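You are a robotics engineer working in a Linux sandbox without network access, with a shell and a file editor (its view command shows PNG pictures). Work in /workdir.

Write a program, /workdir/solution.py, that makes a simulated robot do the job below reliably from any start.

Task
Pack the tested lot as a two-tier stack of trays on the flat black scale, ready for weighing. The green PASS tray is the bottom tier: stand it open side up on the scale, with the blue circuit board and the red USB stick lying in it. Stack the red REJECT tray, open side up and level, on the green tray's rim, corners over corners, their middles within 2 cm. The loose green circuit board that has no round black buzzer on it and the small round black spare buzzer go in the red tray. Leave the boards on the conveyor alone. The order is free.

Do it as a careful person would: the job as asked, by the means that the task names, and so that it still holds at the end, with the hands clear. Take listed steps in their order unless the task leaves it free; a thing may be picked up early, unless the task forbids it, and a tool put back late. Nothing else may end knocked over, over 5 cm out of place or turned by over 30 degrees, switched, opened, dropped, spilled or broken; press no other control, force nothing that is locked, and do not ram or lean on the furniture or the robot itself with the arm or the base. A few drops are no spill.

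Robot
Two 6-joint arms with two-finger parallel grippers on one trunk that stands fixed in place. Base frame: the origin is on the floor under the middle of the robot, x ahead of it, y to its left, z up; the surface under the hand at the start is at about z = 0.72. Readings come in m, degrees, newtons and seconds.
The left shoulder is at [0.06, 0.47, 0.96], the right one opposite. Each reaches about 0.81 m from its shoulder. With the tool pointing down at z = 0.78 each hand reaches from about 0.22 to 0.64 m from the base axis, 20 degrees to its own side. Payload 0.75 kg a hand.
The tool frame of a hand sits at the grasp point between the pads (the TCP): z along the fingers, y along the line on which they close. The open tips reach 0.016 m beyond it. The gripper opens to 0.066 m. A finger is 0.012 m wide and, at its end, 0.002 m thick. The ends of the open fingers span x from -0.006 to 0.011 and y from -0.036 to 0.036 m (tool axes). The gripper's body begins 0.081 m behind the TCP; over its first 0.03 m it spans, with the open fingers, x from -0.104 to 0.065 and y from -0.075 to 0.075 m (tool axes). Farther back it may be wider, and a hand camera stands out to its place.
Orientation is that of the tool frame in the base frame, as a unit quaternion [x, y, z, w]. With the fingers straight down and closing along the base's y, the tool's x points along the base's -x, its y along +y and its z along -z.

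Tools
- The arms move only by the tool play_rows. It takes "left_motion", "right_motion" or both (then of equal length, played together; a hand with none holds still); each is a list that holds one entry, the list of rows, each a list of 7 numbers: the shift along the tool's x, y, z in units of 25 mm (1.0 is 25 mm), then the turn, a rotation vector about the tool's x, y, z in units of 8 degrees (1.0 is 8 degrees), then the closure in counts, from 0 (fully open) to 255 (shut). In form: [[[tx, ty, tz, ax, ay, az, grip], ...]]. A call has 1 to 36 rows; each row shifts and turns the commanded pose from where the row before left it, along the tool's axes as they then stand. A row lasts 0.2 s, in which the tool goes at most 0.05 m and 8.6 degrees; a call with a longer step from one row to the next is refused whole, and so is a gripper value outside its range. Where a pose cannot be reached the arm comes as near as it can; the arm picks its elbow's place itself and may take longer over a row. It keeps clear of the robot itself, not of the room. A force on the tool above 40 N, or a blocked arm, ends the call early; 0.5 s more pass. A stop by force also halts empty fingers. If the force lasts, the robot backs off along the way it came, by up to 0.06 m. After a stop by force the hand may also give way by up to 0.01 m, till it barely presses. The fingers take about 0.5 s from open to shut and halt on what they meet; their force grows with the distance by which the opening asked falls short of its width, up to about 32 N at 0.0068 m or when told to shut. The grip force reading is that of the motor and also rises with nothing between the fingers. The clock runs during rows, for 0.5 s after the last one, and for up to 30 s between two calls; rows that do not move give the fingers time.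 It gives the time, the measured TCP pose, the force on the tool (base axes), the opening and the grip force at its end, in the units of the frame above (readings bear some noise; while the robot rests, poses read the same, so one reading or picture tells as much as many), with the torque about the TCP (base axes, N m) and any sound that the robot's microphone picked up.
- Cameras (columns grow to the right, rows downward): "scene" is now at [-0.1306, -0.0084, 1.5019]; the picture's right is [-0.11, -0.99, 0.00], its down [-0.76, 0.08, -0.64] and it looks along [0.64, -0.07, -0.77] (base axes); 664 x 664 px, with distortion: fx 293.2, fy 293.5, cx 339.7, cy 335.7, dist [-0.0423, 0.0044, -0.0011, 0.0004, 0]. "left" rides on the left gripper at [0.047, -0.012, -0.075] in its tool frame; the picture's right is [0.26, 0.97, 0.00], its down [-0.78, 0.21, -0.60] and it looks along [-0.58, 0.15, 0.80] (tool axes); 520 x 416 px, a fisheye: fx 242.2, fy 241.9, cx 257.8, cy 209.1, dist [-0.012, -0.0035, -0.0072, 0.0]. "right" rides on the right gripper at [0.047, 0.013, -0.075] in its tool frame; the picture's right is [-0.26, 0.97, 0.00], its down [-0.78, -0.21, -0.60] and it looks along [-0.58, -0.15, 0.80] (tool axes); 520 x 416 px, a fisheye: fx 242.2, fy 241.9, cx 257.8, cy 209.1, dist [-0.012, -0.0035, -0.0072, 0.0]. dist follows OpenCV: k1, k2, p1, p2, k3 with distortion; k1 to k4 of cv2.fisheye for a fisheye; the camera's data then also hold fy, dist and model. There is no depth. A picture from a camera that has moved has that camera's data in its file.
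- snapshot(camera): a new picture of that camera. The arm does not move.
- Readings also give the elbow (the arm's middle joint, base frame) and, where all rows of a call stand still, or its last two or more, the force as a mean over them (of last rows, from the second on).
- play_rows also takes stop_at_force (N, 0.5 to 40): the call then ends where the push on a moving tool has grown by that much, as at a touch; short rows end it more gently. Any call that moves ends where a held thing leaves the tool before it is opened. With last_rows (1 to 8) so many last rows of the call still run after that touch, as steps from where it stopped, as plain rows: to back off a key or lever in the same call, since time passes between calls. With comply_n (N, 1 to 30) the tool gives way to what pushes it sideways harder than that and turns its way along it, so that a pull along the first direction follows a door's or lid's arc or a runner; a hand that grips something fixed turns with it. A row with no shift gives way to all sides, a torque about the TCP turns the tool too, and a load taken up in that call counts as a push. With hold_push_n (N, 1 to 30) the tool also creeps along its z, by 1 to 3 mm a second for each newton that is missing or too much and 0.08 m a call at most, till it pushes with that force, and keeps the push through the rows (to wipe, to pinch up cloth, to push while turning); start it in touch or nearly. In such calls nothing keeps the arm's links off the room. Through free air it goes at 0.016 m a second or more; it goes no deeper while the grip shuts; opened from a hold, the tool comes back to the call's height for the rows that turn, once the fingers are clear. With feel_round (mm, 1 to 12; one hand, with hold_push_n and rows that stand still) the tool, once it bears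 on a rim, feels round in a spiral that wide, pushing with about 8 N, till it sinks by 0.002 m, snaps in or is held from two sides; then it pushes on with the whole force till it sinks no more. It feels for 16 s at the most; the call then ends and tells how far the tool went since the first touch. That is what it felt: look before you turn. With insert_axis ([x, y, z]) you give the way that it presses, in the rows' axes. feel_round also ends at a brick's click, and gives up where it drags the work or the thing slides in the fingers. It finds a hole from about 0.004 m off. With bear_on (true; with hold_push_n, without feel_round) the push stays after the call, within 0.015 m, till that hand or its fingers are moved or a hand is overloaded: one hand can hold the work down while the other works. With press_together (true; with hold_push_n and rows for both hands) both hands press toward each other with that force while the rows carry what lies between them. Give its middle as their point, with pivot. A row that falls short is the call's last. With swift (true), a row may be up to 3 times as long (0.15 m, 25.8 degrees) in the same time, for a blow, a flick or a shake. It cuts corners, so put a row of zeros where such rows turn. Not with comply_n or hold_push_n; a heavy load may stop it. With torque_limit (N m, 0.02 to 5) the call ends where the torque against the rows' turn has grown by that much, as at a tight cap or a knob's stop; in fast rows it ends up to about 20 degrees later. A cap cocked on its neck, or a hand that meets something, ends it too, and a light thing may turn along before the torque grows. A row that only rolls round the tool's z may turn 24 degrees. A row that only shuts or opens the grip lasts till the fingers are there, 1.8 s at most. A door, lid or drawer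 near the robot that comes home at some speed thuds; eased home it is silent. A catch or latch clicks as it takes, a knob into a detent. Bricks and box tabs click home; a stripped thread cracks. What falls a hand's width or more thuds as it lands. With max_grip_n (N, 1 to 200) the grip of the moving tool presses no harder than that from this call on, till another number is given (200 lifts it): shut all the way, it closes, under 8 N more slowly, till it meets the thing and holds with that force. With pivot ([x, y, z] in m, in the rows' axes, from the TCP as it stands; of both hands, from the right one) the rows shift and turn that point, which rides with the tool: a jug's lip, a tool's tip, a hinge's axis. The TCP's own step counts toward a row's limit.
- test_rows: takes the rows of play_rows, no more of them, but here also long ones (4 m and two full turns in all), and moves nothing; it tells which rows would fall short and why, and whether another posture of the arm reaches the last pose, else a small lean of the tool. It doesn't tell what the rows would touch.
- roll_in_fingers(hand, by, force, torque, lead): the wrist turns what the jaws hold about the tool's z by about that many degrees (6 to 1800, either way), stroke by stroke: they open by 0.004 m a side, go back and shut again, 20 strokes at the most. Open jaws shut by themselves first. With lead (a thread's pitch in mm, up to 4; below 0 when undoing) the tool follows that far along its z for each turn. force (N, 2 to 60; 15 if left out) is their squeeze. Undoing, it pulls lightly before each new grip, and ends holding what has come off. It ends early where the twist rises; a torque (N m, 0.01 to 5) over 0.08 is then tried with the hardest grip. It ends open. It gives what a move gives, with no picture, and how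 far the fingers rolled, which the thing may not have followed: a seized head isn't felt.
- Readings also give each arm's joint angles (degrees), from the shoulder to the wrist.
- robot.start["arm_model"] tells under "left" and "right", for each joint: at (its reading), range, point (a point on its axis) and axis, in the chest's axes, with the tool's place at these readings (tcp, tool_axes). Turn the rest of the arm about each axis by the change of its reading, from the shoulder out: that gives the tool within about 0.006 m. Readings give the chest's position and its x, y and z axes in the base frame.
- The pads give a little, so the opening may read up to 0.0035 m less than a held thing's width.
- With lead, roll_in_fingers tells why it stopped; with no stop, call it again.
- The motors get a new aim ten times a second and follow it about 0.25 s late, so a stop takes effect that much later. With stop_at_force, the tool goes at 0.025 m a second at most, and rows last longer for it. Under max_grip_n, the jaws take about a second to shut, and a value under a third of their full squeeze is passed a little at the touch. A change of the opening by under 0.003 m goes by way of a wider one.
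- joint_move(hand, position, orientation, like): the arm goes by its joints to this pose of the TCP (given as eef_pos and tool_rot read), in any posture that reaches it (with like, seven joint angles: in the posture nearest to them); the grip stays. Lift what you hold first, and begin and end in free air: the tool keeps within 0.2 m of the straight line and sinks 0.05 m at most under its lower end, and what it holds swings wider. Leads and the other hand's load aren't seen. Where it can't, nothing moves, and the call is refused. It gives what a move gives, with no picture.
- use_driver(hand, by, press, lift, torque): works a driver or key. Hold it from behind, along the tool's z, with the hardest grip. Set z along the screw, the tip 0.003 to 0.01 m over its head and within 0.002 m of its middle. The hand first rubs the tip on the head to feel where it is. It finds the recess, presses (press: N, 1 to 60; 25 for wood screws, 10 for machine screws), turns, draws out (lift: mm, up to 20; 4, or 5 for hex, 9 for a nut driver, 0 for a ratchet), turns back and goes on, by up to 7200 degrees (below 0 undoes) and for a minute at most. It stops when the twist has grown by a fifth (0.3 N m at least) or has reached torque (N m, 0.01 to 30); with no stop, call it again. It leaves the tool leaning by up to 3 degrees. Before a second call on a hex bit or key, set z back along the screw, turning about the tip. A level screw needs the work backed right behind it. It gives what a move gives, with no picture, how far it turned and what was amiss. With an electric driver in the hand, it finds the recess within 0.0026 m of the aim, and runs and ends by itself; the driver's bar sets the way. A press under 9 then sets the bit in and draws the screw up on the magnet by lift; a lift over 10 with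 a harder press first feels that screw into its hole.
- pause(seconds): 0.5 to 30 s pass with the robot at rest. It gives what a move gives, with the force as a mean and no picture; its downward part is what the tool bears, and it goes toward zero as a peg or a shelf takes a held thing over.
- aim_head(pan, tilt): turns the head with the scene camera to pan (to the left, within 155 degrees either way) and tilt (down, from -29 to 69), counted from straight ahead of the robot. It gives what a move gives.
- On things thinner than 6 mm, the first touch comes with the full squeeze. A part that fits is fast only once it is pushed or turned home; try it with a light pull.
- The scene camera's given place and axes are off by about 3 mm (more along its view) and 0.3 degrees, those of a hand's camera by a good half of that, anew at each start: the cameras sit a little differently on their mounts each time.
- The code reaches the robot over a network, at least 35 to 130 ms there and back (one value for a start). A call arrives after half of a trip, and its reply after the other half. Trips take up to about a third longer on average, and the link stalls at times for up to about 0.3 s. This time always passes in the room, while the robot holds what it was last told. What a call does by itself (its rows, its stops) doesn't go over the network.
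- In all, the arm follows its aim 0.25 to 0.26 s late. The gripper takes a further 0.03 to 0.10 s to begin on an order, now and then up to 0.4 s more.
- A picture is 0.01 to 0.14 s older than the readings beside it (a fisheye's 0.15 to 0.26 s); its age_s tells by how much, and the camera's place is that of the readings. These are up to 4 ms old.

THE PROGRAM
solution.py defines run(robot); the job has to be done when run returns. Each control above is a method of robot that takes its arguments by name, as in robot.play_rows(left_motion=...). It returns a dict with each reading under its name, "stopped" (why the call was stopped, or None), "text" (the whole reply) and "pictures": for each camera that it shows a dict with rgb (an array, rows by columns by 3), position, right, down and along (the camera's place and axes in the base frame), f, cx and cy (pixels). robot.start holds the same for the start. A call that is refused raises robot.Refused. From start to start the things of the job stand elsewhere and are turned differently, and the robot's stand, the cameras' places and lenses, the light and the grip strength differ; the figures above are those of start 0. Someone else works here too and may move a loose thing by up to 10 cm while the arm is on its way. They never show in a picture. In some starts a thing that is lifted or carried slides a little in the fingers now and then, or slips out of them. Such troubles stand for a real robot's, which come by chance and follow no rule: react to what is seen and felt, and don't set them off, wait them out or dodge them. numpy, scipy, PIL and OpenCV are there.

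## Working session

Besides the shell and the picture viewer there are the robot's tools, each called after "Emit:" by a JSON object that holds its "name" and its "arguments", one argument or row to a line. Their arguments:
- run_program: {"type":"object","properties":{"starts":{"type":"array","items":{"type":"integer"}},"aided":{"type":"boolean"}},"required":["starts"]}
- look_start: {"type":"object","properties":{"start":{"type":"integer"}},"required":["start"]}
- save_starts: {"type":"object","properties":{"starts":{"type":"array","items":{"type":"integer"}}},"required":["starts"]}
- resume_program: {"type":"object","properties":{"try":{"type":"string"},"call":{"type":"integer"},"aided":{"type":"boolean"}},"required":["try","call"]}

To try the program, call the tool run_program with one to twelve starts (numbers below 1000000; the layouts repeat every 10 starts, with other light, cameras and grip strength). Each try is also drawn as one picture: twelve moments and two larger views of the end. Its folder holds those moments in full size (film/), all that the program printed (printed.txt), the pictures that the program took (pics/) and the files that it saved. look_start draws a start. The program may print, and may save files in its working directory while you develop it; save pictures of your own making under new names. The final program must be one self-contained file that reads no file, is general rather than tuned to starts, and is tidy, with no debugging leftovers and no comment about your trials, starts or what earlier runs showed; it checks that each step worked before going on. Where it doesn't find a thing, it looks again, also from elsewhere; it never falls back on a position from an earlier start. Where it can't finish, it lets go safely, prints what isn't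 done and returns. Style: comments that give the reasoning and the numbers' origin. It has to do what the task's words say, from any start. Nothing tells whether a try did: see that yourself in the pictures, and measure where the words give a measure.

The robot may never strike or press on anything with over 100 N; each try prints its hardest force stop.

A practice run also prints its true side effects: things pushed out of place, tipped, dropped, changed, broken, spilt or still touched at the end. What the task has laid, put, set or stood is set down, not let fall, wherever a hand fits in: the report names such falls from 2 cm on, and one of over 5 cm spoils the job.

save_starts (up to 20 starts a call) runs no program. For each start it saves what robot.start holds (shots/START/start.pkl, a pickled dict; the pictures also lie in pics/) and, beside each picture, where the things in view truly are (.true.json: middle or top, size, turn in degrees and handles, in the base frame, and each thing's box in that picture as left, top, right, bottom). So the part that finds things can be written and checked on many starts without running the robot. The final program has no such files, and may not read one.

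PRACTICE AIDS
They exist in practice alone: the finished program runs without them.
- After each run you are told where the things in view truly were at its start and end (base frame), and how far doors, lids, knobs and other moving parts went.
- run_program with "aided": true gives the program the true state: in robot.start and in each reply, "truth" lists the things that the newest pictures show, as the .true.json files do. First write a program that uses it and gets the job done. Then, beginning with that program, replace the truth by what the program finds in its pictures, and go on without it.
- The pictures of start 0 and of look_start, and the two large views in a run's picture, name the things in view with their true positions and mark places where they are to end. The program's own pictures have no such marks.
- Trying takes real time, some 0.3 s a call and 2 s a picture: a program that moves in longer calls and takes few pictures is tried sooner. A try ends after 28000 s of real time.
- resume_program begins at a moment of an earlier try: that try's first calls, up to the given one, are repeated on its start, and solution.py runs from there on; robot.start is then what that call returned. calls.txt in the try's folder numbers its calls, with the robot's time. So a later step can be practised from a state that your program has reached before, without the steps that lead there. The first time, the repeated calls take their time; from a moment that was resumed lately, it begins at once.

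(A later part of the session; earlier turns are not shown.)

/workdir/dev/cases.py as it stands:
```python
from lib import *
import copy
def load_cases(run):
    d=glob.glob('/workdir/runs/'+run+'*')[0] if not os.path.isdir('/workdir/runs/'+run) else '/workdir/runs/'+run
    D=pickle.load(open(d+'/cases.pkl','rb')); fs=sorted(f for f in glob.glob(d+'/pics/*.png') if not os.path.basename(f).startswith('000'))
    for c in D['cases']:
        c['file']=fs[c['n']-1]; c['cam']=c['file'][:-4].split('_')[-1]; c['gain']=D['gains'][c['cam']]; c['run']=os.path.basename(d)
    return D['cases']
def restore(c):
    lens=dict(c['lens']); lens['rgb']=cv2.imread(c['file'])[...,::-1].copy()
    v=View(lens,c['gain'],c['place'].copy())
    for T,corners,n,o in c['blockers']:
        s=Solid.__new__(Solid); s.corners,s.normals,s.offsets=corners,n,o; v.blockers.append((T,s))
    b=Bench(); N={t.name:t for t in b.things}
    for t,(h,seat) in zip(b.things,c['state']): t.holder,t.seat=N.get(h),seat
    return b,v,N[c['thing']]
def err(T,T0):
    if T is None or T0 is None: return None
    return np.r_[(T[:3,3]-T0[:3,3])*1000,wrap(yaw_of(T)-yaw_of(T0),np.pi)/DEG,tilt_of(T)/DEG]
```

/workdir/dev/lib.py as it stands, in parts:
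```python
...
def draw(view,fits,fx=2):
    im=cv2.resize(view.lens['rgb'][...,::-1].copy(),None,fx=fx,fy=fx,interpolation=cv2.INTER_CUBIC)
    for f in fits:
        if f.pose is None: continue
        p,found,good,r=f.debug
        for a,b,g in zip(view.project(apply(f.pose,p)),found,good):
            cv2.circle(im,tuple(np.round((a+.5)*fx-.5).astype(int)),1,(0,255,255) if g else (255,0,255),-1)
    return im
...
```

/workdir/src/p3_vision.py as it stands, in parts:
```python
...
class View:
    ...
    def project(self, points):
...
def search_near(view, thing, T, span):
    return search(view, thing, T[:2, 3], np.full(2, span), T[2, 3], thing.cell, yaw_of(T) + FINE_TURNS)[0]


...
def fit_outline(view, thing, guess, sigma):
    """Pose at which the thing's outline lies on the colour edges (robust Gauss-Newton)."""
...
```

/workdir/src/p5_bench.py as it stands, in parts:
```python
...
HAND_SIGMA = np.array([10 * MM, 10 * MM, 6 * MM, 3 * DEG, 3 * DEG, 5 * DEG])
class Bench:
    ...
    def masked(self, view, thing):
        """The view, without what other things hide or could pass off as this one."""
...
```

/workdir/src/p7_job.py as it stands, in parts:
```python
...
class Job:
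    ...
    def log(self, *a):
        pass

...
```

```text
truly, at the start (base frame, m): pass tray middle [0.354, 0.275, 0.737], turned -91.0 degrees; kitchen scale pan top [0.428, 0.056, 0.738], turned -90.0 degrees; circuit board middle [0.486, 0.192, 0.727], turned 86.0 degrees; pass tray top [0.354, 0.275, 0.723], turned -91.0 degrees; usb stick middle [0.46, -0.325, 0.724], turned -70.0 degrees; reject tray middle [0.35, -0.175, 0.737], turned -90.0 degrees; circuit board without a buzzer middle [0.341, 0.479, 0.726], turned 156.0 degrees; reject tray top [0.35, -0.175, 0.723], turned -90.0 degrees; spare buzzer middle [0.465, -0.251, 0.725], turned -47.0 degrees; kitchen scale tare button middle [0.324, 0.001, 0.739], slid to -0.0 (shut 0.0, open 0.002); kitchen scale middle [0.41, 0.056, 0.729], turned -90.0 degrees; black stop button middle [0.6, 0.33, 0.779], slid to -0.0 (shut 0.0, open 0.005); green start button middle [0.6, 0.39, 0.779], slid to -0.0 (shut 0.0, open 0.005); station selector middle [0.6, 0.455, 0.784], turned to 60.0 degrees (shut 0.0, open 120.0); red emergency stop middle [0.695, 0.335, 0.799], slid to 0.0 (shut 0.0, open 0.008); speed dial middle [0.6, 0.525, 0.784], turned to 60.0 degrees (shut 0.0, open 120.0)
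truly, at the end (base frame, m): pass tray middle [0.421, 0.05, 0.755], turned -92.0 degrees; kitchen scale pan top [0.428, 0.056, 0.738], turned -90.0 degrees; pass tray top [0.421, 0.05, 0.741], turned -92.0 degrees; reject tray middle [0.42, 0.047, 0.79], turned -92.0 degrees; circuit board without a buzzer middle [0.42, 0.057, 0.783], turned 178.0 degrees; reject tray top [0.42, 0.047, 0.776], turned -92.0 degrees; spare buzzer middle [0.393, -0.001, 0.782], turned -20.0 degrees; station selector middle [0.6, 0.455, 0.784], turned to 60.0 degrees (shut 0.0, open 120.0); green start button middle [0.6, 0.39, 0.779], slid to -0.0 (shut 0.0, open 0.005); speed dial middle [0.6, 0.525, 0.784], turned to 60.0 degrees (shut 0.0, open 120.0); black stop button middle [0.6, 0.33, 0.779], slid to -0.0 (shut 0.0, open 0.005); direction switch middle [0.6, 0.595, 0.784], turned to 90.0 degrees (shut 0.0, open 90.0)
truly, parts that move: kitchen scale tare button slides from 0 (shut) to 2 (open) mm: -0 at the start, -0 to -0 on the way, -0 at the end; black stop button slides from 0 (shut) to 5 (open) mm: -0 at the start, -0 to -0 on the way, -0 at the end; green start button slides from 0 (shut) to 5 (open) mm: -0 at the start, -0 to -0 on the way, -0 at the end; station selector turns from 0 (shut) to 120 (open) degrees: 60 at the start, 60 to 60 on the way, 60 at the end; red emergency stop slides from 0 (shut) to 8 (open) mm: 0 at the start, 0 to 0 on the way, 0 at the end; speed dial turns from 0 (shut) to 120 (open) degrees: 60 at the start, 60 to 60 on the way, 60 at the end; direction switch turns from 0 (shut) to 90 (open) degrees: 90 at the start, 90 to 90 on the way, 90 at the end; main switch turns from 0 (shut) to 90 (open) degrees: 90 at the start, 90 to 90 on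 the way, 90 at the end

start 52: the program ran to its end; ended at 544 s after 244 calls; force stops 0; side effects: none; picture: runs/011_start52/film.png
truly, at the start (base frame, m): pass tray middle [0.294, 0.134, 0.737], turned -89.0 degrees; kitchen scale pan top [0.378, -0.082, 0.738], turned -90.0 degrees; circuit board middle [0.457, 0.101, 0.727], turned 148.0 degrees; pass tray top [0.294, 0.134, 0.723], turned -89.0 degrees; usb stick middle [0.575, -0.283, 0.724], turned -105.0 degrees; reject tray middle [0.365, -0.406, 0.737], turned -90.0 degrees; circuit board without a buzzer middle [0.407, 0.346, 0.726], turned -90.0 degrees; reject tray top [0.365, -0.406, 0.723], turned -90.0 degrees; spare buzzer middle [0.565, -0.17, 0.725], turned -38.0 degrees; kitchen scale middle [0.36, -0.082, 0.729], turned -90.0 degrees; kitchen scale tare button middle [0.274, -0.137, 0.739], slid to -0.0 (shut 0.0, open 0.002); number five board carrier middle [0.58, -0.032, 0.733], turned 0.0 degrees; black stop button middle [0.55, 0.28, 0.779], slid to -0.0 (shut 0.0, open 0.005); right cylinder cable middle [0.732, -0.241, 0.851]; green start button middle [0.55, 0.34, 0.779], slid to -0.0 (shut 0.0, open 0.005); right switch lead middle [0.724, -0.283, 0.853]
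truly, at the end (base frame, m): pass tray middle [0.376, -0.085, 0.755], turned -90.0 degrees; kitchen scale pan top [0.378, -0.082, 0.738], turned -90.0 degrees; pass tray top [0.376, -0.085, 0.741], turned -90.0 degrees; reject tray middle [0.376, -0.085, 0.79], turned 90.0 degrees; circuit board without a buzzer middle [0.374, -0.086, 0.783], turned 179.0 degrees; reject tray top [0.376, -0.085, 0.776], turned 90.0 degrees; spare buzzer middle [0.338, -0.019, 0.782], turned 113.0 degrees; station selector middle [0.55, 0.405, 0.784], turned to 60.0 degrees (shut 0.0, open 120.0); speed dial middle [0.55, 0.475, 0.784], turned to 60.0 degrees (shut 0.0, open 120.0); kitchen scale tare button middle [0.274, -0.137, 0.739], slid to -0.0 (shut 0.0, open 0.002); green start button middle [0.55, 0.34, 0.779], slid to -0.0 (shut 0.0, open 0.005); direction switch middle [0.55, 0.545, 0.784], turned to 90.0 degrees (shut 0.0, open 90.0); black stop button middle [0.55, 0.28, 0.779], slid to -0.0 (shut 0.0, open 0.005); kitchen scale middle [0.36, -0.082, 0.729], turned -90.0 degrees; red emergency stop middle [0.645, 0.285, 0.799], slid to 0.0 (shut 0.0, open 0.008); blue spot switch middle [0.645, 0.615, 0.784], turned to 90.0 degrees (shut 0.0, open 90.0)
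truly, parts that move: kitchen scale tare button slides from 0 (shut) to 2 (open) mm: -0 at the start, -0 to -0 on the way, -0 at the end; black stop button slides from 0 (shut) to 5 (open) mm: -0 at the start, -0 to -0 on the way, -0 at the end; green start button slides from 0 (shut) to 5 (open) mm: -0 at the start, -0 to -0 on the way, -0 at the end; speed dial turns from 0 (shut) to 120 (open) degrees: 60 at the start, 60 to 60 on the way, 60 at the end; station selector turns from 0 (shut) to 120 (open) degrees: 60 at the start, 60 to 60 on the way, 60 at the end; direction switch turns from 0 (shut) to 90 (open) degrees: 90 at the start, 90 to 90 on the way, 90 at the end; main switch turns from 0 (shut) to 90 (open) degrees: 90 at the start, 90 to 90 on the way, 90 at the end; red emergency stop slides from 0 (shut) to 8 (open) mm: 0 at the start, 0 to 0 on the way, 0 at the end
Trying again, as stopped in row 11 (right hand): the held thing left the tool; the commanded pose is now the measured one.

start 53: the program ran to its end; ended at 571 s after 254 calls; force stops 0; side effects: none; picture: runs/011_start53/film.png
truly, at the start (base frame, m): pass tray middle [0.294, 0.219, 0.737], turned 76.0 degrees; kitchen scale pan top [0.378, 0.023, 0.738], turned -90.0 degrees; circuit board middle [0.45, 0.228, 0.727], turned 155.0 degrees; pass tray top [0.294, 0.219, 0.723], turned 76.0 degrees; usb stick middle [0.375, -0.301, 0.724], turned 65.0 degrees; reject tray middle [0.3, -0.158, 0.737], turned -90.0 degrees; circuit board without a buzzer middle [0.392, 0.421, 0.726], turned -134.0 degrees; reject tray top [0.3, -0.158, 0.723], turned -90.0 degrees; kitchen scale tare button middle [0.274, -0.032, 0.739], slid to -0.0 (shut 0.0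, open 0.002); kitchen scale middle [0.36, 0.023, 0.729], turned -90.0 degrees; green start button middle [0.55, 0.34, 0.779], slid to -0.0 (shut 0.0, open 0.005); black stop button middle [0.55, 0.28, 0.779], slid to -0.0 (shut 0.0, open 0.005); station selector middle [0.55, 0.405, 0.784], turned to 60.0 degrees (shut 0.0, open 120.0); speed dial middle [0.55, 0.475, 0.784], turned to 60.0 degrees (shut 0.0, open 120.0); red emergency stop middle [0.645, 0.285, 0.799], slid to 0.0 (shut 0.0, open 0.008); direction switch middle [0.55, 0.545, 0.784], turned to 90.0 degrees (shut 0.0, open 90.0)
truly, at the end (base frame, m): pass tray middle [0.368, 0.019, 0.755], turned 89.0 degrees; kitchen scale pan top [0.378, 0.023, 0.738], turned -90.0 degrees; pass tray top [0.368, 0.019, 0.741], turned 89.0 degrees; usb stick middle [0.353, -0.02, 0.746], turned 180.0 degrees; reject tray middle [0.371, 0.022, 0.79], turned -91.0 degrees; circuit board without a buzzer middle [0.371, 0.044, 0.783], turned 179.0 degrees; reject tray top [0.371, 0.022, 0.776], turned -91.0 degrees; spare buzzer middle [0.404, -0.02, 0.782], turned -15.0 degrees; speed dial middle [0.55, 0.475, 0.784], turned to 60.0 degrees (shut 0.0, open 120.0); station selector middle [0.55, 0.405, 0.784], turned to 60.0 degrees (shut 0.0, open 120.0); direction switch middle [0.55, 0.545, 0.784], turned to 90.0 degrees (shut 0.0, open 90.0); green start button middle [0.55, 0.34, 0.779], slid to -0.0 (shut 0.0, open 0.005); black stop button middle [0.55, 0.28, 0.779], slid to -0.0 (shut 0.0, open 0.005); kitchen scale tare button middle [0.274, -0.032, 0.739], slid to -0.0 (shut 0.0, open 0.002); red emergency stop middle [0.645, 0.285, 0.799], slid to 0.0 (shut 0.0, open 0.008); blue spot switch middle [0.645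, 0.615, 0.784], turned to 90.0 degrees (shut 0.0, open 90.0)
truly, parts that move: kitchen scale tare button slides from 0 (shut) to 2 (open) mm: -0 at the start, -0 to -0 on the way, -0 at the end; green start button slides from 0 (shut) to 5 (open) mm: -0 at the start, -0 to -0 on the way, -0 at the end; black stop button slides from 0 (shut) to 5 (open) mm: -0 at the start, -0 to -0 on the way, -0 at the end; station selector turns from 0 (shut) to 120 (open) degrees: 60 at the start, 60 to 60 on the way, 60 at the end; speed dial turns from 0 (shut) to 120 (open) degrees: 60 at the start, 60 to 60 on the way, 60 at the end; red emergency stop slides from 0 (shut) to 8 (open) mm: 0 at the start, 0 to 0 on the way, 0 at the end; direction switch turns from 0 (shut) to 90 (open) degrees: 90 at the start, 90 to 90 on the way, 90 at the end; main switch turns from 0 (shut) to 90 (open) degrees: 90 at the start, 90 to 90 on the way, 90 at the end
Trying again, as the left arm did not get where it was sent.
Trying again, as the fingers came down on top of the green board.

start 54: the program ran to its end; ended at 433 s after 205 calls; force stops 0; side effects: none; picture: runs/011_start54/film.png
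truly, at the start (base frame, m): pass tray middle [0.38, 0.154, 0.737], turned -90.0 degrees; kitchen scale pan top [0.428, -0.046, 0.738], turned -90.0 degrees; circuit board middle [0.495, 0.171, 0.727], turned 0.0 degrees; pass tray top [0.38, 0.154, 0.723], turned -90.0 degrees; usb stick middle [0.571, -0.342, 0.724], turned 155.0 degrees; reject tray middle [0.36, -0.314, 0.737], turned -90.0 degrees; circuit board without a buzzer middle [0.414, 0.321, 0.726], turned 144.0 degrees; reject tray top [0.36, -0.314, 0.723], turned -90.0 degrees; spare buzzer middle [0.55, -0.109, 0.725], turned -87.0 degrees; kitchen scale tare button middle [0.324, -0.101, 0.739], slid to -0.0 (shut 0.0, open 0.002); kitchen scale middle [0.41, -0.046, 0.729], turned -90.0 degrees; black stop button middle [0.6, 0.33, 0.779], slid to -0.0 (shut 0.0, open 0.005); number five board carrier middle [0.63, 0.004, 0.733], turned 0.0 degrees; green start button middle [0.6, 0.39, 0.779], slid to -0.0 (shut 0.0, open 0.005)
truly, at the end (base frame, m): pass tray middle [0.421, -0.05, 0.755], turned -90.0 degrees; kitchen scale pan top [0.428, -0.046, 0.738], turned -90.0 degrees; pass tray top [0.421, -0.05, 0.741], turned -90.0 degrees; reject tray middle [0.422, -0.051, 0.79], turned -90.0 degrees; circuit board without a buzzer middle [0.424, -0.045, 0.783], turned 179.0 degrees; reject tray top [0.422, -0.051, 0.776], turned -90.0 degrees; spare buzzer middle [0.448, -0.102, 0.782], turned -149.0 degrees; station selector middle [0.6, 0.455, 0.784], turned to 60.0 degrees (shut 0.0, open 120.0); kitchen scale tare button middle [0.324, -0.101, 0.739], slid to -0.0 (shut 0.0, open 0.002); green start button middle [0.6, 0.39, 0.779], slid to -0.0 (shut 0.0, open 0.005); speed dial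 middle [0.6, 0.525, 0.784], turned to 60.0 degrees (shut 0.0, open 120.0); black stop button middle [0.6, 0.33, 0.779], slid to -0.0 (shut 0.0, open 0.005); direction switch middle [0.6, 0.595, 0.784], turned to 90.0 degrees (shut 0.0, open 90.0); kitchen scale middle [0.41, -0.046, 0.729], turned -90.0 degrees
truly, parts that move: kitchen scale tare button slides from 0 (shut) to 2 (open) mm: -0 at the start, -0 to -0 on the way, -0 at the end; black stop button slides from 0 (shut) to 5 (open) mm: -0 at the start, -0 to -0 on the way, -0 at the end; green start button slides from 0 (shut) to 5 (open) mm: -0 at the start, -0 to -0 on the way, -0 at the end; station selector turns from 0 (shut) to 120 (open) degrees: 60 at the start, 60 to 60 on the way, 60 at the end; speed dial turns from 0 (shut) to 120 (open) degrees: 60 at the start, 60 to 60 on the way, 60 at the end; direction switch turns from 0 (shut) to 90 (open) degrees: 90 at the start, 90 to 90 on the way, 90 at the end; right near clamp jaw slides from 0 (shut) to 60 (open) mm: 0.3 at the start, 0.3 to 0.3 on the way, 0.3 at the end; red emergency stop slides from 0 (shut) to 8 (open) mm: 0 at the start, 0 to 0 on the way, 0 at the end

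start 55: the program ran to its end; ended at 525 s after 253 calls; force stops 1, the hardest at 40 N; side effects: none; picture: runs/011_start55/film.png
truly, at the start (base frame, m): pass tray middle [0.304, 0.098, 0.737], turned -175.0 degrees; kitchen scale pan top [0.378, -0.09, 0.738], turned -90.0 degrees; circuit board middle [0.526, 0.157, 0.727], turned 90.0 degrees; pass tray top [0.304, 0.098, 0.723], turned -175.0 degrees; usb stick middle [0.496, -0.336, 0.724], turned -40.0 degrees; reject tray middle [0.331, -0.336, 0.737], turned -90.0 degrees; circuit board without a buzzer middle [0.305, 0.235, 0.726], turned -52.0 degrees; reject tray top [0.331, -0.336, 0.723], turned -90.0 degrees; spare buzzer middle [0.45, -0.24, 0.725], turned 177.0 degrees; right switch lead middle [0.724, -0.233, 0.853]; kitchen scale middle [0.36, -0.09, 0.729], turned -90.0 degrees; right fibre loop middle [0.74, -0.29, 0.829]; right second amplifier lead middle [0.742, -0.384, 0.822]; black stop button middle [0.55, 0.33, 0.779], slid to -0.0 (shut 0.0, open 0.005); number five board carrier middle [0.58, -0.04, 0.733], turned 0.0 degrees; right cylinder cable middle [0.732, -0.191, 0.851]
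truly, at the end (base frame, m): pass tray middle [0.374, -0.087, 0.755], turned -91.0 degrees; kitchen scale pan top [0.378, -0.09, 0.738], turned -90.0 degrees; pass tray top [0.374, -0.087, 0.741], turned -91.0 degrees; reject tray middle [0.375, -0.087, 0.79], turned -91.0 degrees; circuit board without a buzzer middle [0.375, -0.08, 0.783], turned -1.0 degrees; reject tray top [0.375, -0.087, 0.776], turned -91.0 degrees; spare buzzer middle [0.347, -0.137, 0.782], turned 176.0 degrees; station selector middle [0.55, 0.455, 0.784], turned to 60.0 degrees (shut 0.0, open 120.0); green start button middle [0.55, 0.39, 0.779], slid to -0.0 (shut 0.0, open 0.005); speed dial middle [0.55, 0.525, 0.784], turned to 60.0 degrees (shut 0.0, open 120.0); kitchen scale tare button middle [0.274, -0.145, 0.739], slid to -0.0 (shut 0.0, open 0.002); black stop button middle [0.55, 0.33, 0.779], slid to -0.0 (shut 0.0, open 0.005); kitchen scale middle [0.36, -0.09, 0.729], turned -90.0 degrees; main switch middle [0.55, 0.665, 0.784], turned to 90.0 degrees (shut 0.0, open 90.0); red emergency stop middle [0.645, 0.335, 0.799], slid to 0.0 (shut 0.0, open 0.008)
truly, parts that move: black stop button slides from 0 (shut) to 5 (open) mm: -0 at the start, -0 to -0 on the way, -0 at the end; station selector turns from 0 (shut) to 120 (open) degrees: 60 at the start, 60 to 60 on the way, 60 at the end; green start button slides from 0 (shut) to 5 (open) mm: -0 at the start, -0 to -0 on the way, -0 at the end; speed dial turns from 0 (shut) to 120 (open) degrees: 60 at the start, 60 to 60 on the way, 60 at the end; kitchen scale tare button slides from 0 (shut) to 2 (open) mm: -0 at the start, -0 to -0 on the way, -0 at the end; direction switch turns from 0 (shut) to 90 (open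) degrees: 90 at the start, 90 to 90 on the way, 90 at the end; main switch turns from 0 (shut) to 90 (open) degrees: 90 at the start, 90 to 90 on the way, 90 at the end; red emergency stop slides from 0 (shut) to 8 (open) mm: 0 at the start, 0 to 0 on the way, 0 at the end
Trying again, as stopped in row 6 (left hand): the force on the tool passed its limit at 40 N (the readings are from after the stop); the commanded pose is now the measured one.

start 56: the program ran to its end; ended at 847 s after 349 calls; force stops 0; side effects: none; picture: runs/011_start56/film.png
truly, at the start (base frame, m): pass tray middle [0.383, 0.231, 0.737], turned 100.0 degrees; kitchen scale pan top [0.428, 0.041, 0.738], turned -90.0 degrees; circuit board middle [0.546, 0.221, 0.727], turned 145.0 degrees; pass tray top [0.383, 0.231, 0.723], turned 100.0 degrees; usb stick middle [0.52, -0.351, 0.724], turned -8.0 degrees; reject tray middle [0.377, -0.272, 0.737], turned -90.0 degrees; circuit board without a buzzer middle [0.473, 0.396, 0.726], turned -7.0 degrees; reject tray top [0.377, -0.272, 0.723], turned -90.0 degrees; spare buzzer middle [0.526, -0.144, 0.725], turned 100.0 degrees; kitchen scale tare button middle [0.324, -0.014, 0.739], slid to -0.0 (shut 0.0, open 0.002); black stop button middle [0.6, 0.33, 0.779], slid to -0.0 (shut 0.0, open 0.005); green start button middle [0.6, 0.39, 0.779], slid to -0.0 (shut 0.0, open 0.005); kitchen scale middle [0.41, 0.041, 0.729], turned -90.0 degrees; station selector middle [0.6, 0.455, 0.784], turned to 60.0 degrees (shut 0.0, open 120.0); red emergency stop middle [0.695, 0.335, 0.799], slid to 0.0 (shut 0.0, open 0.008); left switch lead middle [0.774, 0.267, 0.853]
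truly, at the end (base frame, m): pass tray middle [0.424, 0.032, 0.755], turned 89.0 degrees; kitchen scale pan top [0.428, 0.041, 0.738], turned -90.0 degrees; pass tray top [0.424, 0.032, 0.741], turned 89.0 degrees; reject tray middle [0.423, 0.031, 0.79], turned -91.0 degrees; circuit board without a buzzer middle [0.441, 0.036, 0.783], turned 0.0 degrees; reject tray top [0.423, 0.031, 0.776], turned -91.0 degrees; station selector middle [0.6, 0.455, 0.784], turned to 60.0 degrees (shut 0.0, open 120.0); green start button middle [0.6, 0.39, 0.779], slid to -0.0 (shut 0.0, open 0.005); speed dial middle [0.6, 0.525, 0.784], turned to 60.0 degrees (shut 0.0, open 120.0); black stop button middle [0.6, 0.33, 0.779], slid to -0.0 (shut 0.0, open 0.005); direction switch middle [0.6, 0.595, 0.784], turned to 90.0 degrees (shut 0.0, open 90.0); main switch middle [0.6, 0.665, 0.784], turned to 90.0 degrees (shut 0.0, open 90.0); kitchen scale tare button middle [0.324, -0.014, 0.739], slid to -0.0 (shut 0.0, open 0.002); red emergency stop middle [0.695, 0.335, 0.799], slid to 0.0 (shut 0.0, open 0.008)
truly, parts that move: kitchen scale tare button slides from 0 (shut) to 2 (open) mm: -0 at the start, -0 to -0 on the way, -0 at the end; black stop button slides from 0 (shut) to 5 (open) mm: -0 at the start, -0 to -0 on the way, -0 at the end; green start button slides from 0 (shut) to 5 (open) mm: -0 at the start, -0 to -0 on the way, -0 at the end; station selector turns from 0 (shut) to 120 (open) degrees: 60 at the start, 60 to 60 on the way, 60 at the end; red emergency stop slides from 0 (shut) to 8 (open) mm: 0 at the start, 0 to 0 on the way, 0 at the end; speed dial turns from 0 (shut) to 120 (open) degrees: 60 at the start, 60 to 60 on the way, 60 at the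 end; direction switch turns from 0 (shut) to 90 (open) degrees: 90 at the start, 90 to 90 on the way, 90 at the end; main switch turns from 0 (shut) to 90 (open) degrees: 90 at the start, 90 to 90 on the way, 90 at the end
Trying again, as stopped in row 35 (left hand): the held thing left the tool; the commanded pose is now the measured one.
Trying again, as the green board is nowhere to be seen.
Trying again, as the green board is nowhere to be seen.
Trying again, as the green board is nowhere to be seen.
Trying again, as the green board is nowhere to be seen.
Trying again, as the green board is nowhere to be seen.
Not done: the green board is not in its place on the red tray.

start 57: the program ran to its end; ended at 604 s after 271 calls; force stops 0; side effects: none; picture: runs/011_start57/film.png
truly, at the start (base frame, m): pass tray middle [0.363, 0.213, 0.737], turned -174.0 degrees; kitchen scale pan top [0.378, -0.116, 0.738], turned -90.0 degrees; circuit board middle [0.468, 0.099, 0.727], turned 90.0 degrees; pass tray top [0.363, 0.213, 0.723], turned -174.0 degrees; usb stick middle [0.514, -0.249, 0.724], turned -29.0 degrees; reject tray middle [0.346, -0.367, 0.737], turned -90.0 degrees; circuit board without a buzzer middle [0.368, 0.357, 0.726], turned 174.0 degrees; reject tray top [0.346, -0.367, 0.723], turned -90.0 degrees; spare buzzer middle [0.462, -0.26, 0.725], turned 29.0 degrees; black stop button middle [0.55, 0.28, 0.779], slid to -0.0 (shut 0.0, open 0.005); kitchen scale tare button middle [0.274, -0.171, 0.739], slid to -0.0 (shut 0.0, open 0.002); kitchen scale middle [0.36, -0.116, 0.729], turned -90.0 degrees; green start button middle [0.55, 0.34, 0.779], slid to -0.0 (shut 0.0, open 0.005); red emergency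 stop middle [0.645, 0.285, 0.799], slid to 0.0 (shut 0.0, open 0.008); station selector middle [0.55, 0.405, 0.784], turned to 60.0 degrees (shut 0.0, open 120.0); left switch lead middle [0.724, 0.217, 0.853]
truly, at the end (base frame, m): pass tray middle [0.373, -0.115, 0.755], turned 89.0 degrees; kitchen scale pan top [0.378, -0.116, 0.738], turned -90.0 degrees; pass tray top [0.373, -0.115, 0.741], turned 89.0 degrees; reject tray middle [0.374, -0.114, 0.79], turned 90.0 degrees; circuit board without a buzzer middle [0.378, -0.126, 0.783], turned -180.0 degrees; reject tray top [0.374, -0.114, 0.776], turned 90.0 degrees; spare buzzer middle [0.4, -0.062, 0.782], turned -151.0 degrees; kitchen scale tare button middle [0.274, -0.171, 0.739], slid to -0.0 (shut 0.0, open 0.002); station selector middle [0.55, 0.405, 0.784], turned to 60.0 degrees (shut 0.0, open 120.0); speed dial middle [0.55, 0.475, 0.784], turned to 60.0 degrees (shut 0.0, open 120.0); green start button middle [0.55, 0.34, 0.779], slid to -0.0 (shut 0.0, open 0.005); direction switch middle [0.55, 0.545, 0.784], turned to 90.0 degrees (shut 0.0, open 90.0); black stop button middle [0.55, 0.28, 0.779], slid to -0.0 (shut 0.0, open 0.005); kitchen scale middle [0.36, -0.116, 0.729], turned -90.0 degrees; red emergency stop middle [0.645, 0.285, 0.799], slid to 0.0 (shut 0.0, open 0.008); blue spot switch middle [0.645, 0.615, 0.784], turned to 90.0 degrees (shut 0.0, open 90.0)
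truly, parts that move: black stop button slides from 0 (shut) to 5 (open) mm: -0 at the start, -0 to -0 on the way, -0 at the end; kitchen scale tare button slides from 0 (shut) to 2 (open) mm: -0 at the start, -0 to -0 on the way, -0 at the end; green start button slides from 0 (shut) to 5 (open) mm: -0 at the start, -0 to -0 on the way, -0 at the end; red emergency stop slides from 0 (shut) to 8 (open) mm: 0 at the start, 0 to 0 on the way, 0 at the end; station selector turns from 0 (shut) to 120 (open) degrees: 60 at the start, 60 to 60 on the way, 60 at the end; speed dial turns from 0 (shut) to 120 (open) degrees: 60 at the start, 60 to 60 on the way, 60 at the end; direction switch turns from 0 (shut) to 90 (open) degrees: 90 at the start, 90 to 90 on the way, 90 at the end; blue spot switch turns from 0 (shut) to 90 (open) degrees: 90 at the start, 90 to 90 on the way, 90 at the end
Trying again, as the green board is not where it was seen.
Trying again, as the green board is not where it was seen.

start 58: the program ran to its end; ended at 502 s after 239 calls; force stops 0; side effects: none; picture: runs/011_start58/film.png
truly, at the start (base frame, m): pass tray middle [0.298, 0.158, 0.737], turned 100.0 degrees; kitchen scale pan top [0.407, -0.05, 0.738], turned -90.0 degrees; circuit board middle [0.483, 0.155, 0.727], turned 113.0 degrees; pass tray top [0.298, 0.158, 0.723], turned 100.0 degrees; usb stick middle [0.465, -0.292, 0.724], turned -174.0 degrees; reject tray middle [0.299, -0.365, 0.737], turned -90.0 degrees; circuit board without a buzzer middle [0.455, 0.359, 0.726], turned -85.0 degrees; reject tray top [0.299, -0.365, 0.723], turned -90.0 degrees; spare buzzer middle [0.537, -0.135, 0.725], turned 171.0 degrees; black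 stop button middle [0.55, 0.28, 0.779], slid to -0.0 (shut 0.0, open 0.005); kitchen scale tare button middle [0.303, -0.105, 0.739], slid to -0.0 (shut 0.0, open 0.002); kitchen scale middle [0.389, -0.05, 0.729], turned -90.0 degrees; green start button middle [0.55, 0.34, 0.779], slid to -0.0 (shut 0.0, open 0.005); red emergency stop middle [0.645, 0.285, 0.799], slid to 0.0 (shut 0.0, open 0.008); number five board carrier middle [0.609, 0.0, 0.733], turned 0.0 degrees; station selector middle [0.55, 0.405, 0.784], turned to 60.0 degrees (shut 0.0, open 120.0)
truly, at the end (base frame, m): pass tray middle [0.394, -0.054, 0.755], turned 89.0 degrees; kitchen scale pan top [0.407, -0.05, 0.738], turned -90.0 degrees; pass tray top [0.394, -0.054, 0.741], turned 89.0 degrees; reject tray middle [0.394, -0.051, 0.79], turned 89.0 degrees; circuit board without a buzzer middle [0.394, -0.063, 0.783], turned 178.0 degrees; reject tray top [0.394, -0.051, 0.776], turned 89.0 degrees; spare buzzer middle [0.422, -0.001, 0.782], turned -99.0 degrees; station selector middle [0.55, 0.405, 0.784], turned to 60.0 degrees (shut 0.0, open 120.0); speed dial middle [0.55, 0.475, 0.784], turned to 60.0 degrees (shut 0.0, open 120.0); green start button middle [0.55, 0.34, 0.779], slid to -0.0 (shut 0.0, open 0.005); direction switch middle [0.55, 0.545, 0.784], turned to 90.0 degrees (shut 0.0, open 90.0); black stop button middle [0.55, 0.28, 0.779], slid to -0.0 (shut 0.0, open 0.005); main switch middle [0.55, 0.615, 0.784], turned to 90.0 degrees (shut 0.0, open 90.0); kitchen scale tare button middle [0.303, -0.105, 0.739], slid to -0.0 (shut 0.0, open 0.002); red emergency stop middle [0.645, 0.285, 0.799], slid to 0.0 (shut 0.0, open 0.008); kitchen scale middle [0.389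, -0.05, 0.729], turned -90.0 degrees
truly, parts that move: black stop button slides from 0 (shut) to 5 (open) mm: -0 at the start, -0 to -0 on the way, -0 at the end; kitchen scale tare button slides from 0 (shut) to 2 (open) mm: -0 at the start, -0 to -0 on the way, -0 at the end; green start button slides from 0 (shut) to 5 (open) mm: -0 at the start, -0 to -0 on the way, -0 at the end; red emergency stop slides from 0 (shut) to 8 (open) mm: 0 at the start, 0 to 0 on the way, 0 at the end; station selector turns from 0 (shut) to 120 (open) degrees: 60 at the start, 60 to 60 on the way, 60 at the end; speed dial turns from 0 (shut) to 120 (open) degrees: 60 at the start, 60 to 60 on the way, 60 at the end; direction switch turns from 0 (shut) to 90 (open) degrees: 90 at the start, 90 to 90 on the way, 90 at the end; main switch turns from 0 (shut) to 90 (open) degrees: 90 at the start, 90 to 90 on the way, 90 at the end

start 59: the program ran to its end; ended at 542 s after 257 calls; force stops 0; side effects: none; picture: runs/011_start59/film.png
truly, at the start (base frame, m): pass tray middle [0.347, 0.221, 0.737], turned -107.0 degrees; kitchen scale pan top [0.395, 0.0, 0.738], turned -90.0 degrees; circuit board middle [0.597, 0.196, 0.727], turned -130.0 degrees; pass tray top [0.347, 0.221, 0.723], turned -107.0 degrees; usb stick middle [0.568, -0.347, 0.724], turned 168.0 degrees; reject tray middle [0.36, -0.296, 0.737], turned -90.0 degrees; circuit board without a buzzer middle [0.477, 0.331, 0.726], turned 7.0 degrees; reject tray top [0.36, -0.296, 0.723], turned -90.0 degrees; spare buzzer middle [0.401, -0.111, 0.725], turned 0.0 degrees; kitchen scale tare button middle [0.291, -0.055, 0.739], slid to -0.0 (shut 0.0, open 0.002); kitchen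 scale middle [0.377, 0.0, 0.729], turned -90.0 degrees; black stop button middle [0.6, 0.33, 0.779], slid to -0.0 (shut 0.0, open 0.005); green start button middle [0.6, 0.39, 0.779], slid to -0.0 (shut 0.0, open 0.005); number five board carrier middle [0.597, 0.05, 0.733], turned 0.0 degrees; station selector middle [0.6, 0.455, 0.784], turned to 60.0 degrees (shut 0.0, open 120.0); red emergency stop middle [0.695, 0.335, 0.799], slid to 0.0 (shut 0.0, open 0.008)
truly, at the end (base frame, m): pass tray middle [0.386, -0.003, 0.755], turned -91.0 degrees; kitchen scale pan top [0.395, 0.0, 0.738], turned -90.0 degrees; pass tray top [0.386, -0.003, 0.741], turned -91.0 degrees; reject tray middle [0.386, -0.002, 0.79], turned -91.0 degrees; circuit board without a buzzer middle [0.386, 0.01, 0.783], turned -1.0 degrees; reject tray top [0.386, -0.002, 0.776], turned -91.0 degrees; spare buzzer middle [0.415, -0.052, 0.782], turned -2.0 degrees; station selector middle [0.6, 0.455, 0.784], turned to 60.0 degrees (shut 0.0, open 120.0); green start button middle [0.6, 0.39, 0.779], slid to -0.0 (shut 0.0, open 0.005); speed dial middle [0.6, 0.525, 0.784], turned to 60.0 degrees (shut 0.0, open 120.0); black stop button middle [0.6, 0.33, 0.779], slid to -0.0 (shut 0.0, open 0.005); direction switch middle [0.6, 0.595, 0.784], turned to 90.0 degrees (shut 0.0, open 90.0); kitchen scale tare button middle [0.291, -0.055, 0.739], slid to -0.0 (shut 0.0, open 0.002); red emergency stop middle [0.695, 0.335, 0.799], slid to 0.0 (shut 0.0, open 0.008)
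truly, parts that move: kitchen scale tare button slides from 0 (shut) to 2 (open) mm: -0 at the start, -0 to -0 on the way, -0 at the end; black stop button slides from 0 (shut) to 5 (open) mm: -0 at the start, -0 to -0 on the way, -0 at the end; green start button slides from 0 (shut) to 5 (open) mm: -0 at the start, -0 to -0 on the way, -0 at the end; station selector turns from 0 (shut) to 120 (open) degrees: 60 at the start, 60 to 60 on the way, 60 at the end; red emergency stop slides from 0 (shut) to 8 (open) mm: 0 at the start, 0 to 0 on the way, 0 at the end; speed dial turns from 0 (shut) to 120 (open) degrees: 60 at the start, 60 to 60 on the way, 60 at the end; direction switch turns from 0 (shut) to 90 (open) degrees: 90 at the start, 90 to 90 on the way, 90 at the end; main switch turns from 0 (shut) to 90 (open) degrees: 90 at the start, 90 to 90 on the way, 90 at the end
Trying again, as stopped in row 24 (left hand): the held thing left the tool; the commanded pose is now the measured one.
```

```bash
cd /workdir && cat > dev/ctx.sh <<'E'
#!/bin/sh
# ctx.sh run before after : log lines round each trouble
grep -B${2:-4} -A${3:-2} -E "TROUBLE" /workdir/runs/$1/log.txt | grep -v STOPPED | sed 's/  */ /g; s/tilt 0//g; s/\. / /g; s/\.\]/]/g; s/\[ /[/g' | cut -c1-${4:-170} | head -${5:-40}
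E
chmod +x dev/ctx.sh; for s in 42 55 43 53; do echo "=== $s"; dev/ctx.sh 011_start$s 6 2; done
```

```text
=== 42
[207] refit green board 0.95 71 [-1.3 0.6 -1.7 -1.4 -0.3 0.2] err [15.7 5.7 0.6 3.6 1.4]
[217] touch left over 0.6 hand-goal [3.3 -0.5 1.2 0.1 -0.8 -0.4] deficits [0.3 0.9 -0.1 0.2 -0.7 -0.5 2 4.1]
[218] picked green board gap 4.5
[220] refit green board 1.00 35 [-0 -4.4 -2.8 -0.7 1.5 -0.2] err [11.1 -0.4 2.1 2.7 1.1]
[220] refit red tray 1.00 32 [3.5 -2.6 2.6 0.2 -0.4 0.3] err [10.3 0.3 2.6 3 0.4]
[221] TROUBLE stopped in row 3 (left hand): the force on the tool passed its limit at 40 N (the readings are from after the stop); the commanded pose is now the measured 
[235] touch left over -2.7 hand-goal [2.7 -4 -1.9 -1.2 -0.4 0.3] deficits [4.4 0 0 -0.5 -0.4 0.8 1 0.7 0.8 1.4 5.1 8.7]
[240] refit red tray 1.00 108 [-9.2 0 -0 0 0 -2.4] err [1.1 0.3 -0 0.6 0 ]
=== 55
[127] touch left over 4.9 hand-goal [3.2 -1.7 6.1 -0.2 -0.2 0 ] deficits [0.5 0 -0.1 0.2 0.6 3.4]
[128] picked blue board gap 4.5
[130] refit blue board 1.00 37 [-4.9 -2.1 -1.9 -0.3 0.6 0.5] err [0.6 1.2 0.8 0.9 0.6]
[130] refit green tray 1.00 36 [0.6 -1.9 -0 -0.7 0.1 0.5] err [1.3 0.8 -0 0.5 0.7]
[140] touch left over 1.4 hand-goal [0.4 -1.8 3.5 -0.3 0 -0 ] deficits [-0.5 -1.1 -0.4 1.8 1.3 3.2 4.9]
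[144] TROUBLE stopped in row 6 (left hand): the force on the tool passed its limit at 40 N (the readings are from after the stop); the commanded pose is now the measured 
[146] survey scale[1 5 0 1] green tray*[1 2 0 0] red tray[-2 -1 0 -1] blue board[-5 1 -1 3] green board[-4 3 0 1]
[146] PLAN blue board right cost 4.7 lean -7 [-7.6 24.2 21.6] spot [22.8 0 ]
=== 43
[44] survey scale[4 -3 0 0] green tray[6 2 0 0] red tray[7 -5 0 0] blue board[0 -2 0 -1] green board[0 -6 0 1] USB stick[4 -13 0 0]
[44] PLAN green tray left cost 0.5 lean -0 [78.5 -1 29 ] spot [12 0]
[47] see left green tray moved 0 0.43 1.00 [0.9 0.7] err [6.3 1.8 0 0.3 0 ] shift [11.1 4.5 1 ] [3 -1 -4.7]
[51] refit green tray 1.00 52 [4.3 2.5 0.7 0.2 -0.2 1 ] err [10.6 4.3 0.7 1.3 0.2]
[55] picked green tray gap 2.1
[56] TROUBLE stopped in row 9 (left hand): the held thing left the tool; the commanded pose is now the measured one
[61] survey scale[4 -3 0 0] green tray[6 1 0 0] red tray[7 -5 0 0] blue board[0 -1 0 -1] green board[0 -6 0 0] USB stick[4 -13 0 0]
[61] PLAN green tray left cost 0.5 lean -7 [-2.9 58.5 29.6] spot [12 0]
[64] see left green tray moved 0 0.51 1.00 [0.5 0.6] err [6.4 1.1 0 -0 0 ] shift [9.7 3.7 0.2] [3.3 -1.2 -4.5]
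[67] TROUBLE the left arm did not get where it was sent
[71] survey scale[4 -3 0 0] green tray[6 1 0 0] red tray[7 -5 0 0] blue board[0 -1 0 -1] green board[0 -6 0 1] USB stick[4 -13 0 0]
[71] PLAN green tray left cost 0.8 lean -7 [2.9 -58.5 29.6] spot [12 0]
=== 53
[42] LAID buzzer red tray seat [-43.6 -34.4 3 30 0 ] true [41.6 33.3 4 75 ] 
[45] survey scale[4 -4 0 0] green tray[15 -4 0 2] red tray[6 -4 0 -1] blue board[0 -4 0 -2] green board[1 -9 0 0] USB stick[2 -11 0 0]
[45] PLAN green tray left cost 0.4 lean -0 [78.5 -1 29 ] spot [12 0]
[48] see left green tray moved 28 0.68 1.00 [1.1 0.7] err [-9.3 -17.4 0 4.8 0 ] shift [-2.3 -7 3.8] [2.8 -0.9 0 ]
[48] PLAN green tray left cost 0.5 lean -7 [-2.9 58.5 29.6] spot [12 0]
[51] see left green tray moved 0 0.49 1.00 [0.5 0.7] err [-9.3 -17.4 0 4.8 0 ] shift [2.1 -14.1 4.4] [3.5 -0.6 0.2]
[55] TROUBLE the left arm did not get where it was sent
[59] survey scale[4 -4 0 0] green tray[7 0 0 0] red tray[6 -4 0 -1] blue board[0 -4 0 -2] green board[1 -9 0 1] USB stick[2 -11 0 0]
[59] PLAN green tray left cost 0.5 lean -0 [1 -58.5 29 ] spot [12 0]
--
[196] see left buzzer moved 1 0.36 1.00 [2.6 2.4] err [8 -4.2 -3.5 -45.4 0 ]
[199] see left green board moved 16 0.31 0.68 [1.7 2.5] err [16 -3.5 -2.7 1.5 0 ]
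[199] PLAN green board left cost 0.1 lean -0 [-1 -24.2 21 ] spot [19.3 0 ]
[203] see left green board moved 1 0.41 0.72 [2.5 2.5] err [16.8 -3.7 -4.3 2 0 ]
[205] refit green board 0.78 68 [-3.1 1.5 -4.3 0.6 1.1 0.7] err [13.7 -2.2 -8.6 2.7 1.3]
[211] touch left over 10.7 hand-goal [2.6 0.2 11.2 -0.1 -0.7 -0.4] deficits [-0.4 0.7 2.3 4.6]
[211] TROUBLE the fingers came down on top of the green board
[214] refit red tray 1.00 108 [-2.2 -0.2 0 0 -0 -0.3] err [5.4 -3.1 0 0.3 0 ]
[214] survey scale[4 -2 0 0] green tray*[8 -3 0 0] red tray*[8 -3 0 1] green board[1 -9 0 0]
```

```bash
cd /workdir && for s in 56 57 52 59; do echo "=== $s"; dev/ctx.sh 011_start$s 3 5 170 19; done; grep -n -E "^(220|221|222)\b" runs/011_start42/calls.txt | cut -c1-900; ls runs/011_start42
```

```text
=== 56
[238] touch left over 4.6 hand-goal [3.7 -1.7 4.7 -0.1 -0.7 -0.1] deficits [-0.2 -0.6 -0.9 -0.2 0.7 3.3]
[239] picked green board gap 4.2
[240] TROUBLE stopped in row 35 (left hand): the held thing left the tool; the commanded pose is now the measured one
[244] refit red tray 1.00 108 [-1.5 -0.9 0 0 0 0.1] err [-1.8 2.9 -0 -0.1 0 ]
[244] survey scale[-1 2 0 0] green tray*[-1 3 0 0] red tray*[0 4 0 0] green board None
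[263] TROUBLE the green board is nowhere to be seen
[265] refit red tray 1.00 108 [-1.5 -0.9 0 0 0 0.1] err [-1.8 2.9 -0 -0.1 0 ]
[265] survey scale[-1 2 0 0] green tray*[-1 3 0 0] red tray*[0 4 0 0] green board None
[284] TROUBLE the green board is nowhere to be seen
[286] refit red tray 1.00 108 [-1.5 -0.9 0 0 0 0.2] err [-1.8 2.9 -0 -0 0 ]
[286] survey scale[-1 2 0 0] green tray*[-1 3 0 0] red tray*[0 4 0 0] green board None
[305] TROUBLE the green board is nowhere to be seen
[307] refit red tray 1.00 108 [-1.5 -0.8 0 0 0 0.1] err [-1.8 3 -0 -0.1 0 ]
[307] survey scale[-1 2 0 0] green tray*[-1 3 0 0] red tray*[0 4 0 0] green board None
[326] TROUBLE the green board is nowhere to be seen
[328] refit red tray 1.00 108 [-1.5 -0.9 0 0 0 0.2] err [-1.8 2.9 -0 -0 0 ]
[328] survey scale[-1 2 0 0] green tray*[-1 3 0 0] red tray*[0 4 0 0] green board None
[347] TROUBLE the green board is nowhere to be seen
[349] refit red tray 1.00 108 [-1.5 -0.9 0 0 0 0.1] err [-1.8 2.9 -0 -0.1 0 ]
=== 57
[195] TRUE MOVE circuit board without a buzzer [67 64 0] 
[195] refit green board 0.00 0 [-6 -8 0 0 0 10] err None
[199] see left green board None None None err [-64.9 -59.4 -1.8 -22 0 ]
[199] TROUBLE the green board is not where it was seen
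[202] refit red tray 1.00 108 [-1.9 -0.6 -0 0 0 -0 ] err [6 2.3 -0 0.2 0 ]
[202] survey scale[5 3 0 0] green tray*[8 2 0 1] red tray*[8 3 0 0] green board[0 2 0 -2]
[202] PLAN green board left cost 5.3 lean 28 [16.6 24.2 22.9] spot [9.5 0 ]
[204] see left red tray moved 0 0.79 1.00 [0.4 0.5] err [7.8 2.9 -0 0.2 0 ] shift [10 7.6 3.5] [-0.9 2.1 1.8]
[204] see left buzzer moved 1 0.37 1.00 [2.3 2.7] err [8.7 2.9 -1.4 -28.8 0 ]
[207] see left green board moved 6 0.16 0.61 [1 2] err [4.1 6.4 -2.9 -0.7 0 ]
[209] refit green board 0.58 43 [1.5 -2.6 -0.6 0.7 2 -0.5] err None
[213] see left green board None None None err [4.1 6.4 -2.9 -0.7 0 ]
[213] TROUBLE the green board is not where it was seen
[216] refit red tray 1.00 108 [-1.8 -0.6 -0 0 0 0 ] err [6 2.3 -0 0.2 0 ]
[216] survey scale[5 3 0 0] green tray*[8 2 0 1] red tray*[8 3 0 0] green board None
[234] SOUGHT green board [9 10 0 -1]
[234] PLAN green board left cost 8.2 lean -28 [18.4 24.3 21.9] spot [10.5 0 ]
[236] see left red tray moved 0 0.47 1.00 [0.5 0.6] err [7.8 2.9 -0 0.2 0 ] shift [10.1 5 6 ] [-0.9 1.9 1.6]
=== 52
[164] see left blue board moved 0 0.72 0.96 [1.5 2.2] err [5.1 4 2.7 0.4 0 ]
[164] see left USB stick moved 0 0.99 1.00 [3 2.8] err [-0.3 5.3 2.3 1 0 ]
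[165] TROUBLE stopped in row 11 (right hand): the held thing left the tool; the commanded pose is now the measured one
[171] survey scale[4 4 0 0] green tray*[6 5 0 1] red tray[6 3 0 -1] green board[-1 2 0 0]
[171] PLAN red tray right cost 3.5 lean -7 [78.5 2.9 29.6] spot [0 0]
[174] TRUE MOVE spare buzzer [0 -19 0] 
[174] see right red tray moved 0 0.41 1.00 [0.5 0.7] err [6.2 3 0 -0.6 0 ] shift [3.3 1.5 -0.6] [-0.9 0.6 0.5]
[174] see right buzzer moved 17 0.31 1.00 [2.7 2.5] err [6.6 1.3 -4.2 36.4 0 ]
=== 59
[212] touch left over 1.7 hand-goal [0.4 -0 1.7 0.1 0 -0.4] deficits [-0.6 -1.4 -1.1 -1.3 -0.6 1.2 3.3]
[213] picked green board gap 4.7
[214] TROUBLE stopped in row 24 (left hand): the held thing left the tool; the commanded pose is now the measured one
[218] refit red tray 1.00 108 [-0.8 -0.8 0 0 0 -0.1] err [4.5 2.1 0 -0.2 0 ]
[218] survey scale[8 4 0 0] green tray*[6 4 0 0] red tray*[5 3 0 0] green board[0 3 0 0]
[218] PLAN green board left cost 0.8 lean -7 [7.6 -24.2 21.6] spot [12.6 0 ]
[220] see left red tray moved 0 0.43 1.00 [0.5 0.6] err [5.3 2.9 -0 -0.1 0 ] shift [3 -0 1.7] [-0.2 -0.6 -4.7]
[220] see left buzzer moved 0 0.39 1.00 [2.6 2.4] err [6 2.8 -1.9 0.9 0 ]
220:220 494.5 s snapshot
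221:221 496.0 s play_rows
222:222 503.4 s play_rows
calls.txt
cases.pkl
film
film.png
log.txt
pics
printed.txt
solution.py
```

```bash
cd /workdir/dev && cat > t1.py <<'E'
from cases import *
ims=[]
C=load_cases('011_start56')
c=[c for c in C if c['thing']=='green board' and c['call']==244][0]; b,v,t=restore(c); uv=v.project(np.array([[.423,.03,.78]]))[0].astype(int)
ims.append(cv2.resize(v.lens['rgb'][uv[1]-52:uv[1]+52,uv[0]-65:uv[0]+65,::-1],None,fx=4,fy=4,interpolation=cv2.INTER_CUBIC))
cs=[c for c in C if c['thing']=='green board' and 244<c['call']<264]; print([(c['call'],c['cam'],c['args'][0]) for c in cs])
for c in cs[2:3]:
    b,v,t=restore(c); m=b.masked(v,t); T0=c['truth'][t.name]; f=fit_outline(m,t,T0,HAND_SIGMA); print(c['call'],f.share,f.count,search_near(m,t,T0,.02)[0],c['tilt']); ims.append(draw(v,[f],1))
C=load_cases('011_start57')
for c in C:
    if c['call'] in (199,213) and c['thing']=='green board':
        b,v,t=restore(c); m=b.masked(v,t); T0=c['truth'][t.name]; s,T=search_near(m,t,T0,.02); f=fit_outline(m,t,T,HAND_SIGMA); print(c['call'],s,f.share,f.count,err(f.pose,T0)); ims.append(draw(v,[f],1))
cv2.imwrite('../v/a.png',np.vstack([np.hstack(ims[:2]),np.hstack(ims[2:])]))
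E
python3 t1.py
```

```text
[(246, 'right', array([ 0.4, -0.1])), (248, 'right', array([ 0.5, -0.1])), (251, 'left', array([0.4, 0.1])), (253, 'left', array([0.5, 0.1])), (256, 'right', array([ 0.4, -0.3])), (258, 'right', array([ 0.5, -0.3])), (261, 'left', array([0.4, 0.3])), (263, 'left', array([0.5, 0.3]))]
251 0.4927536231884058 34 0.2742394 {'scale': 0, 'green tray': 0, 'red tray': 0, 'blue board': 0, 'green board': 0, 'USB stick': 0, 'buzzer': 0}
199 0.071238756 0.0 0 [-20.  18.   0.   5.   0.]
213 0.30402118 0.5949367088607594 47 [ 4.4  6.2 -2.9 -0.6  1.9]
```

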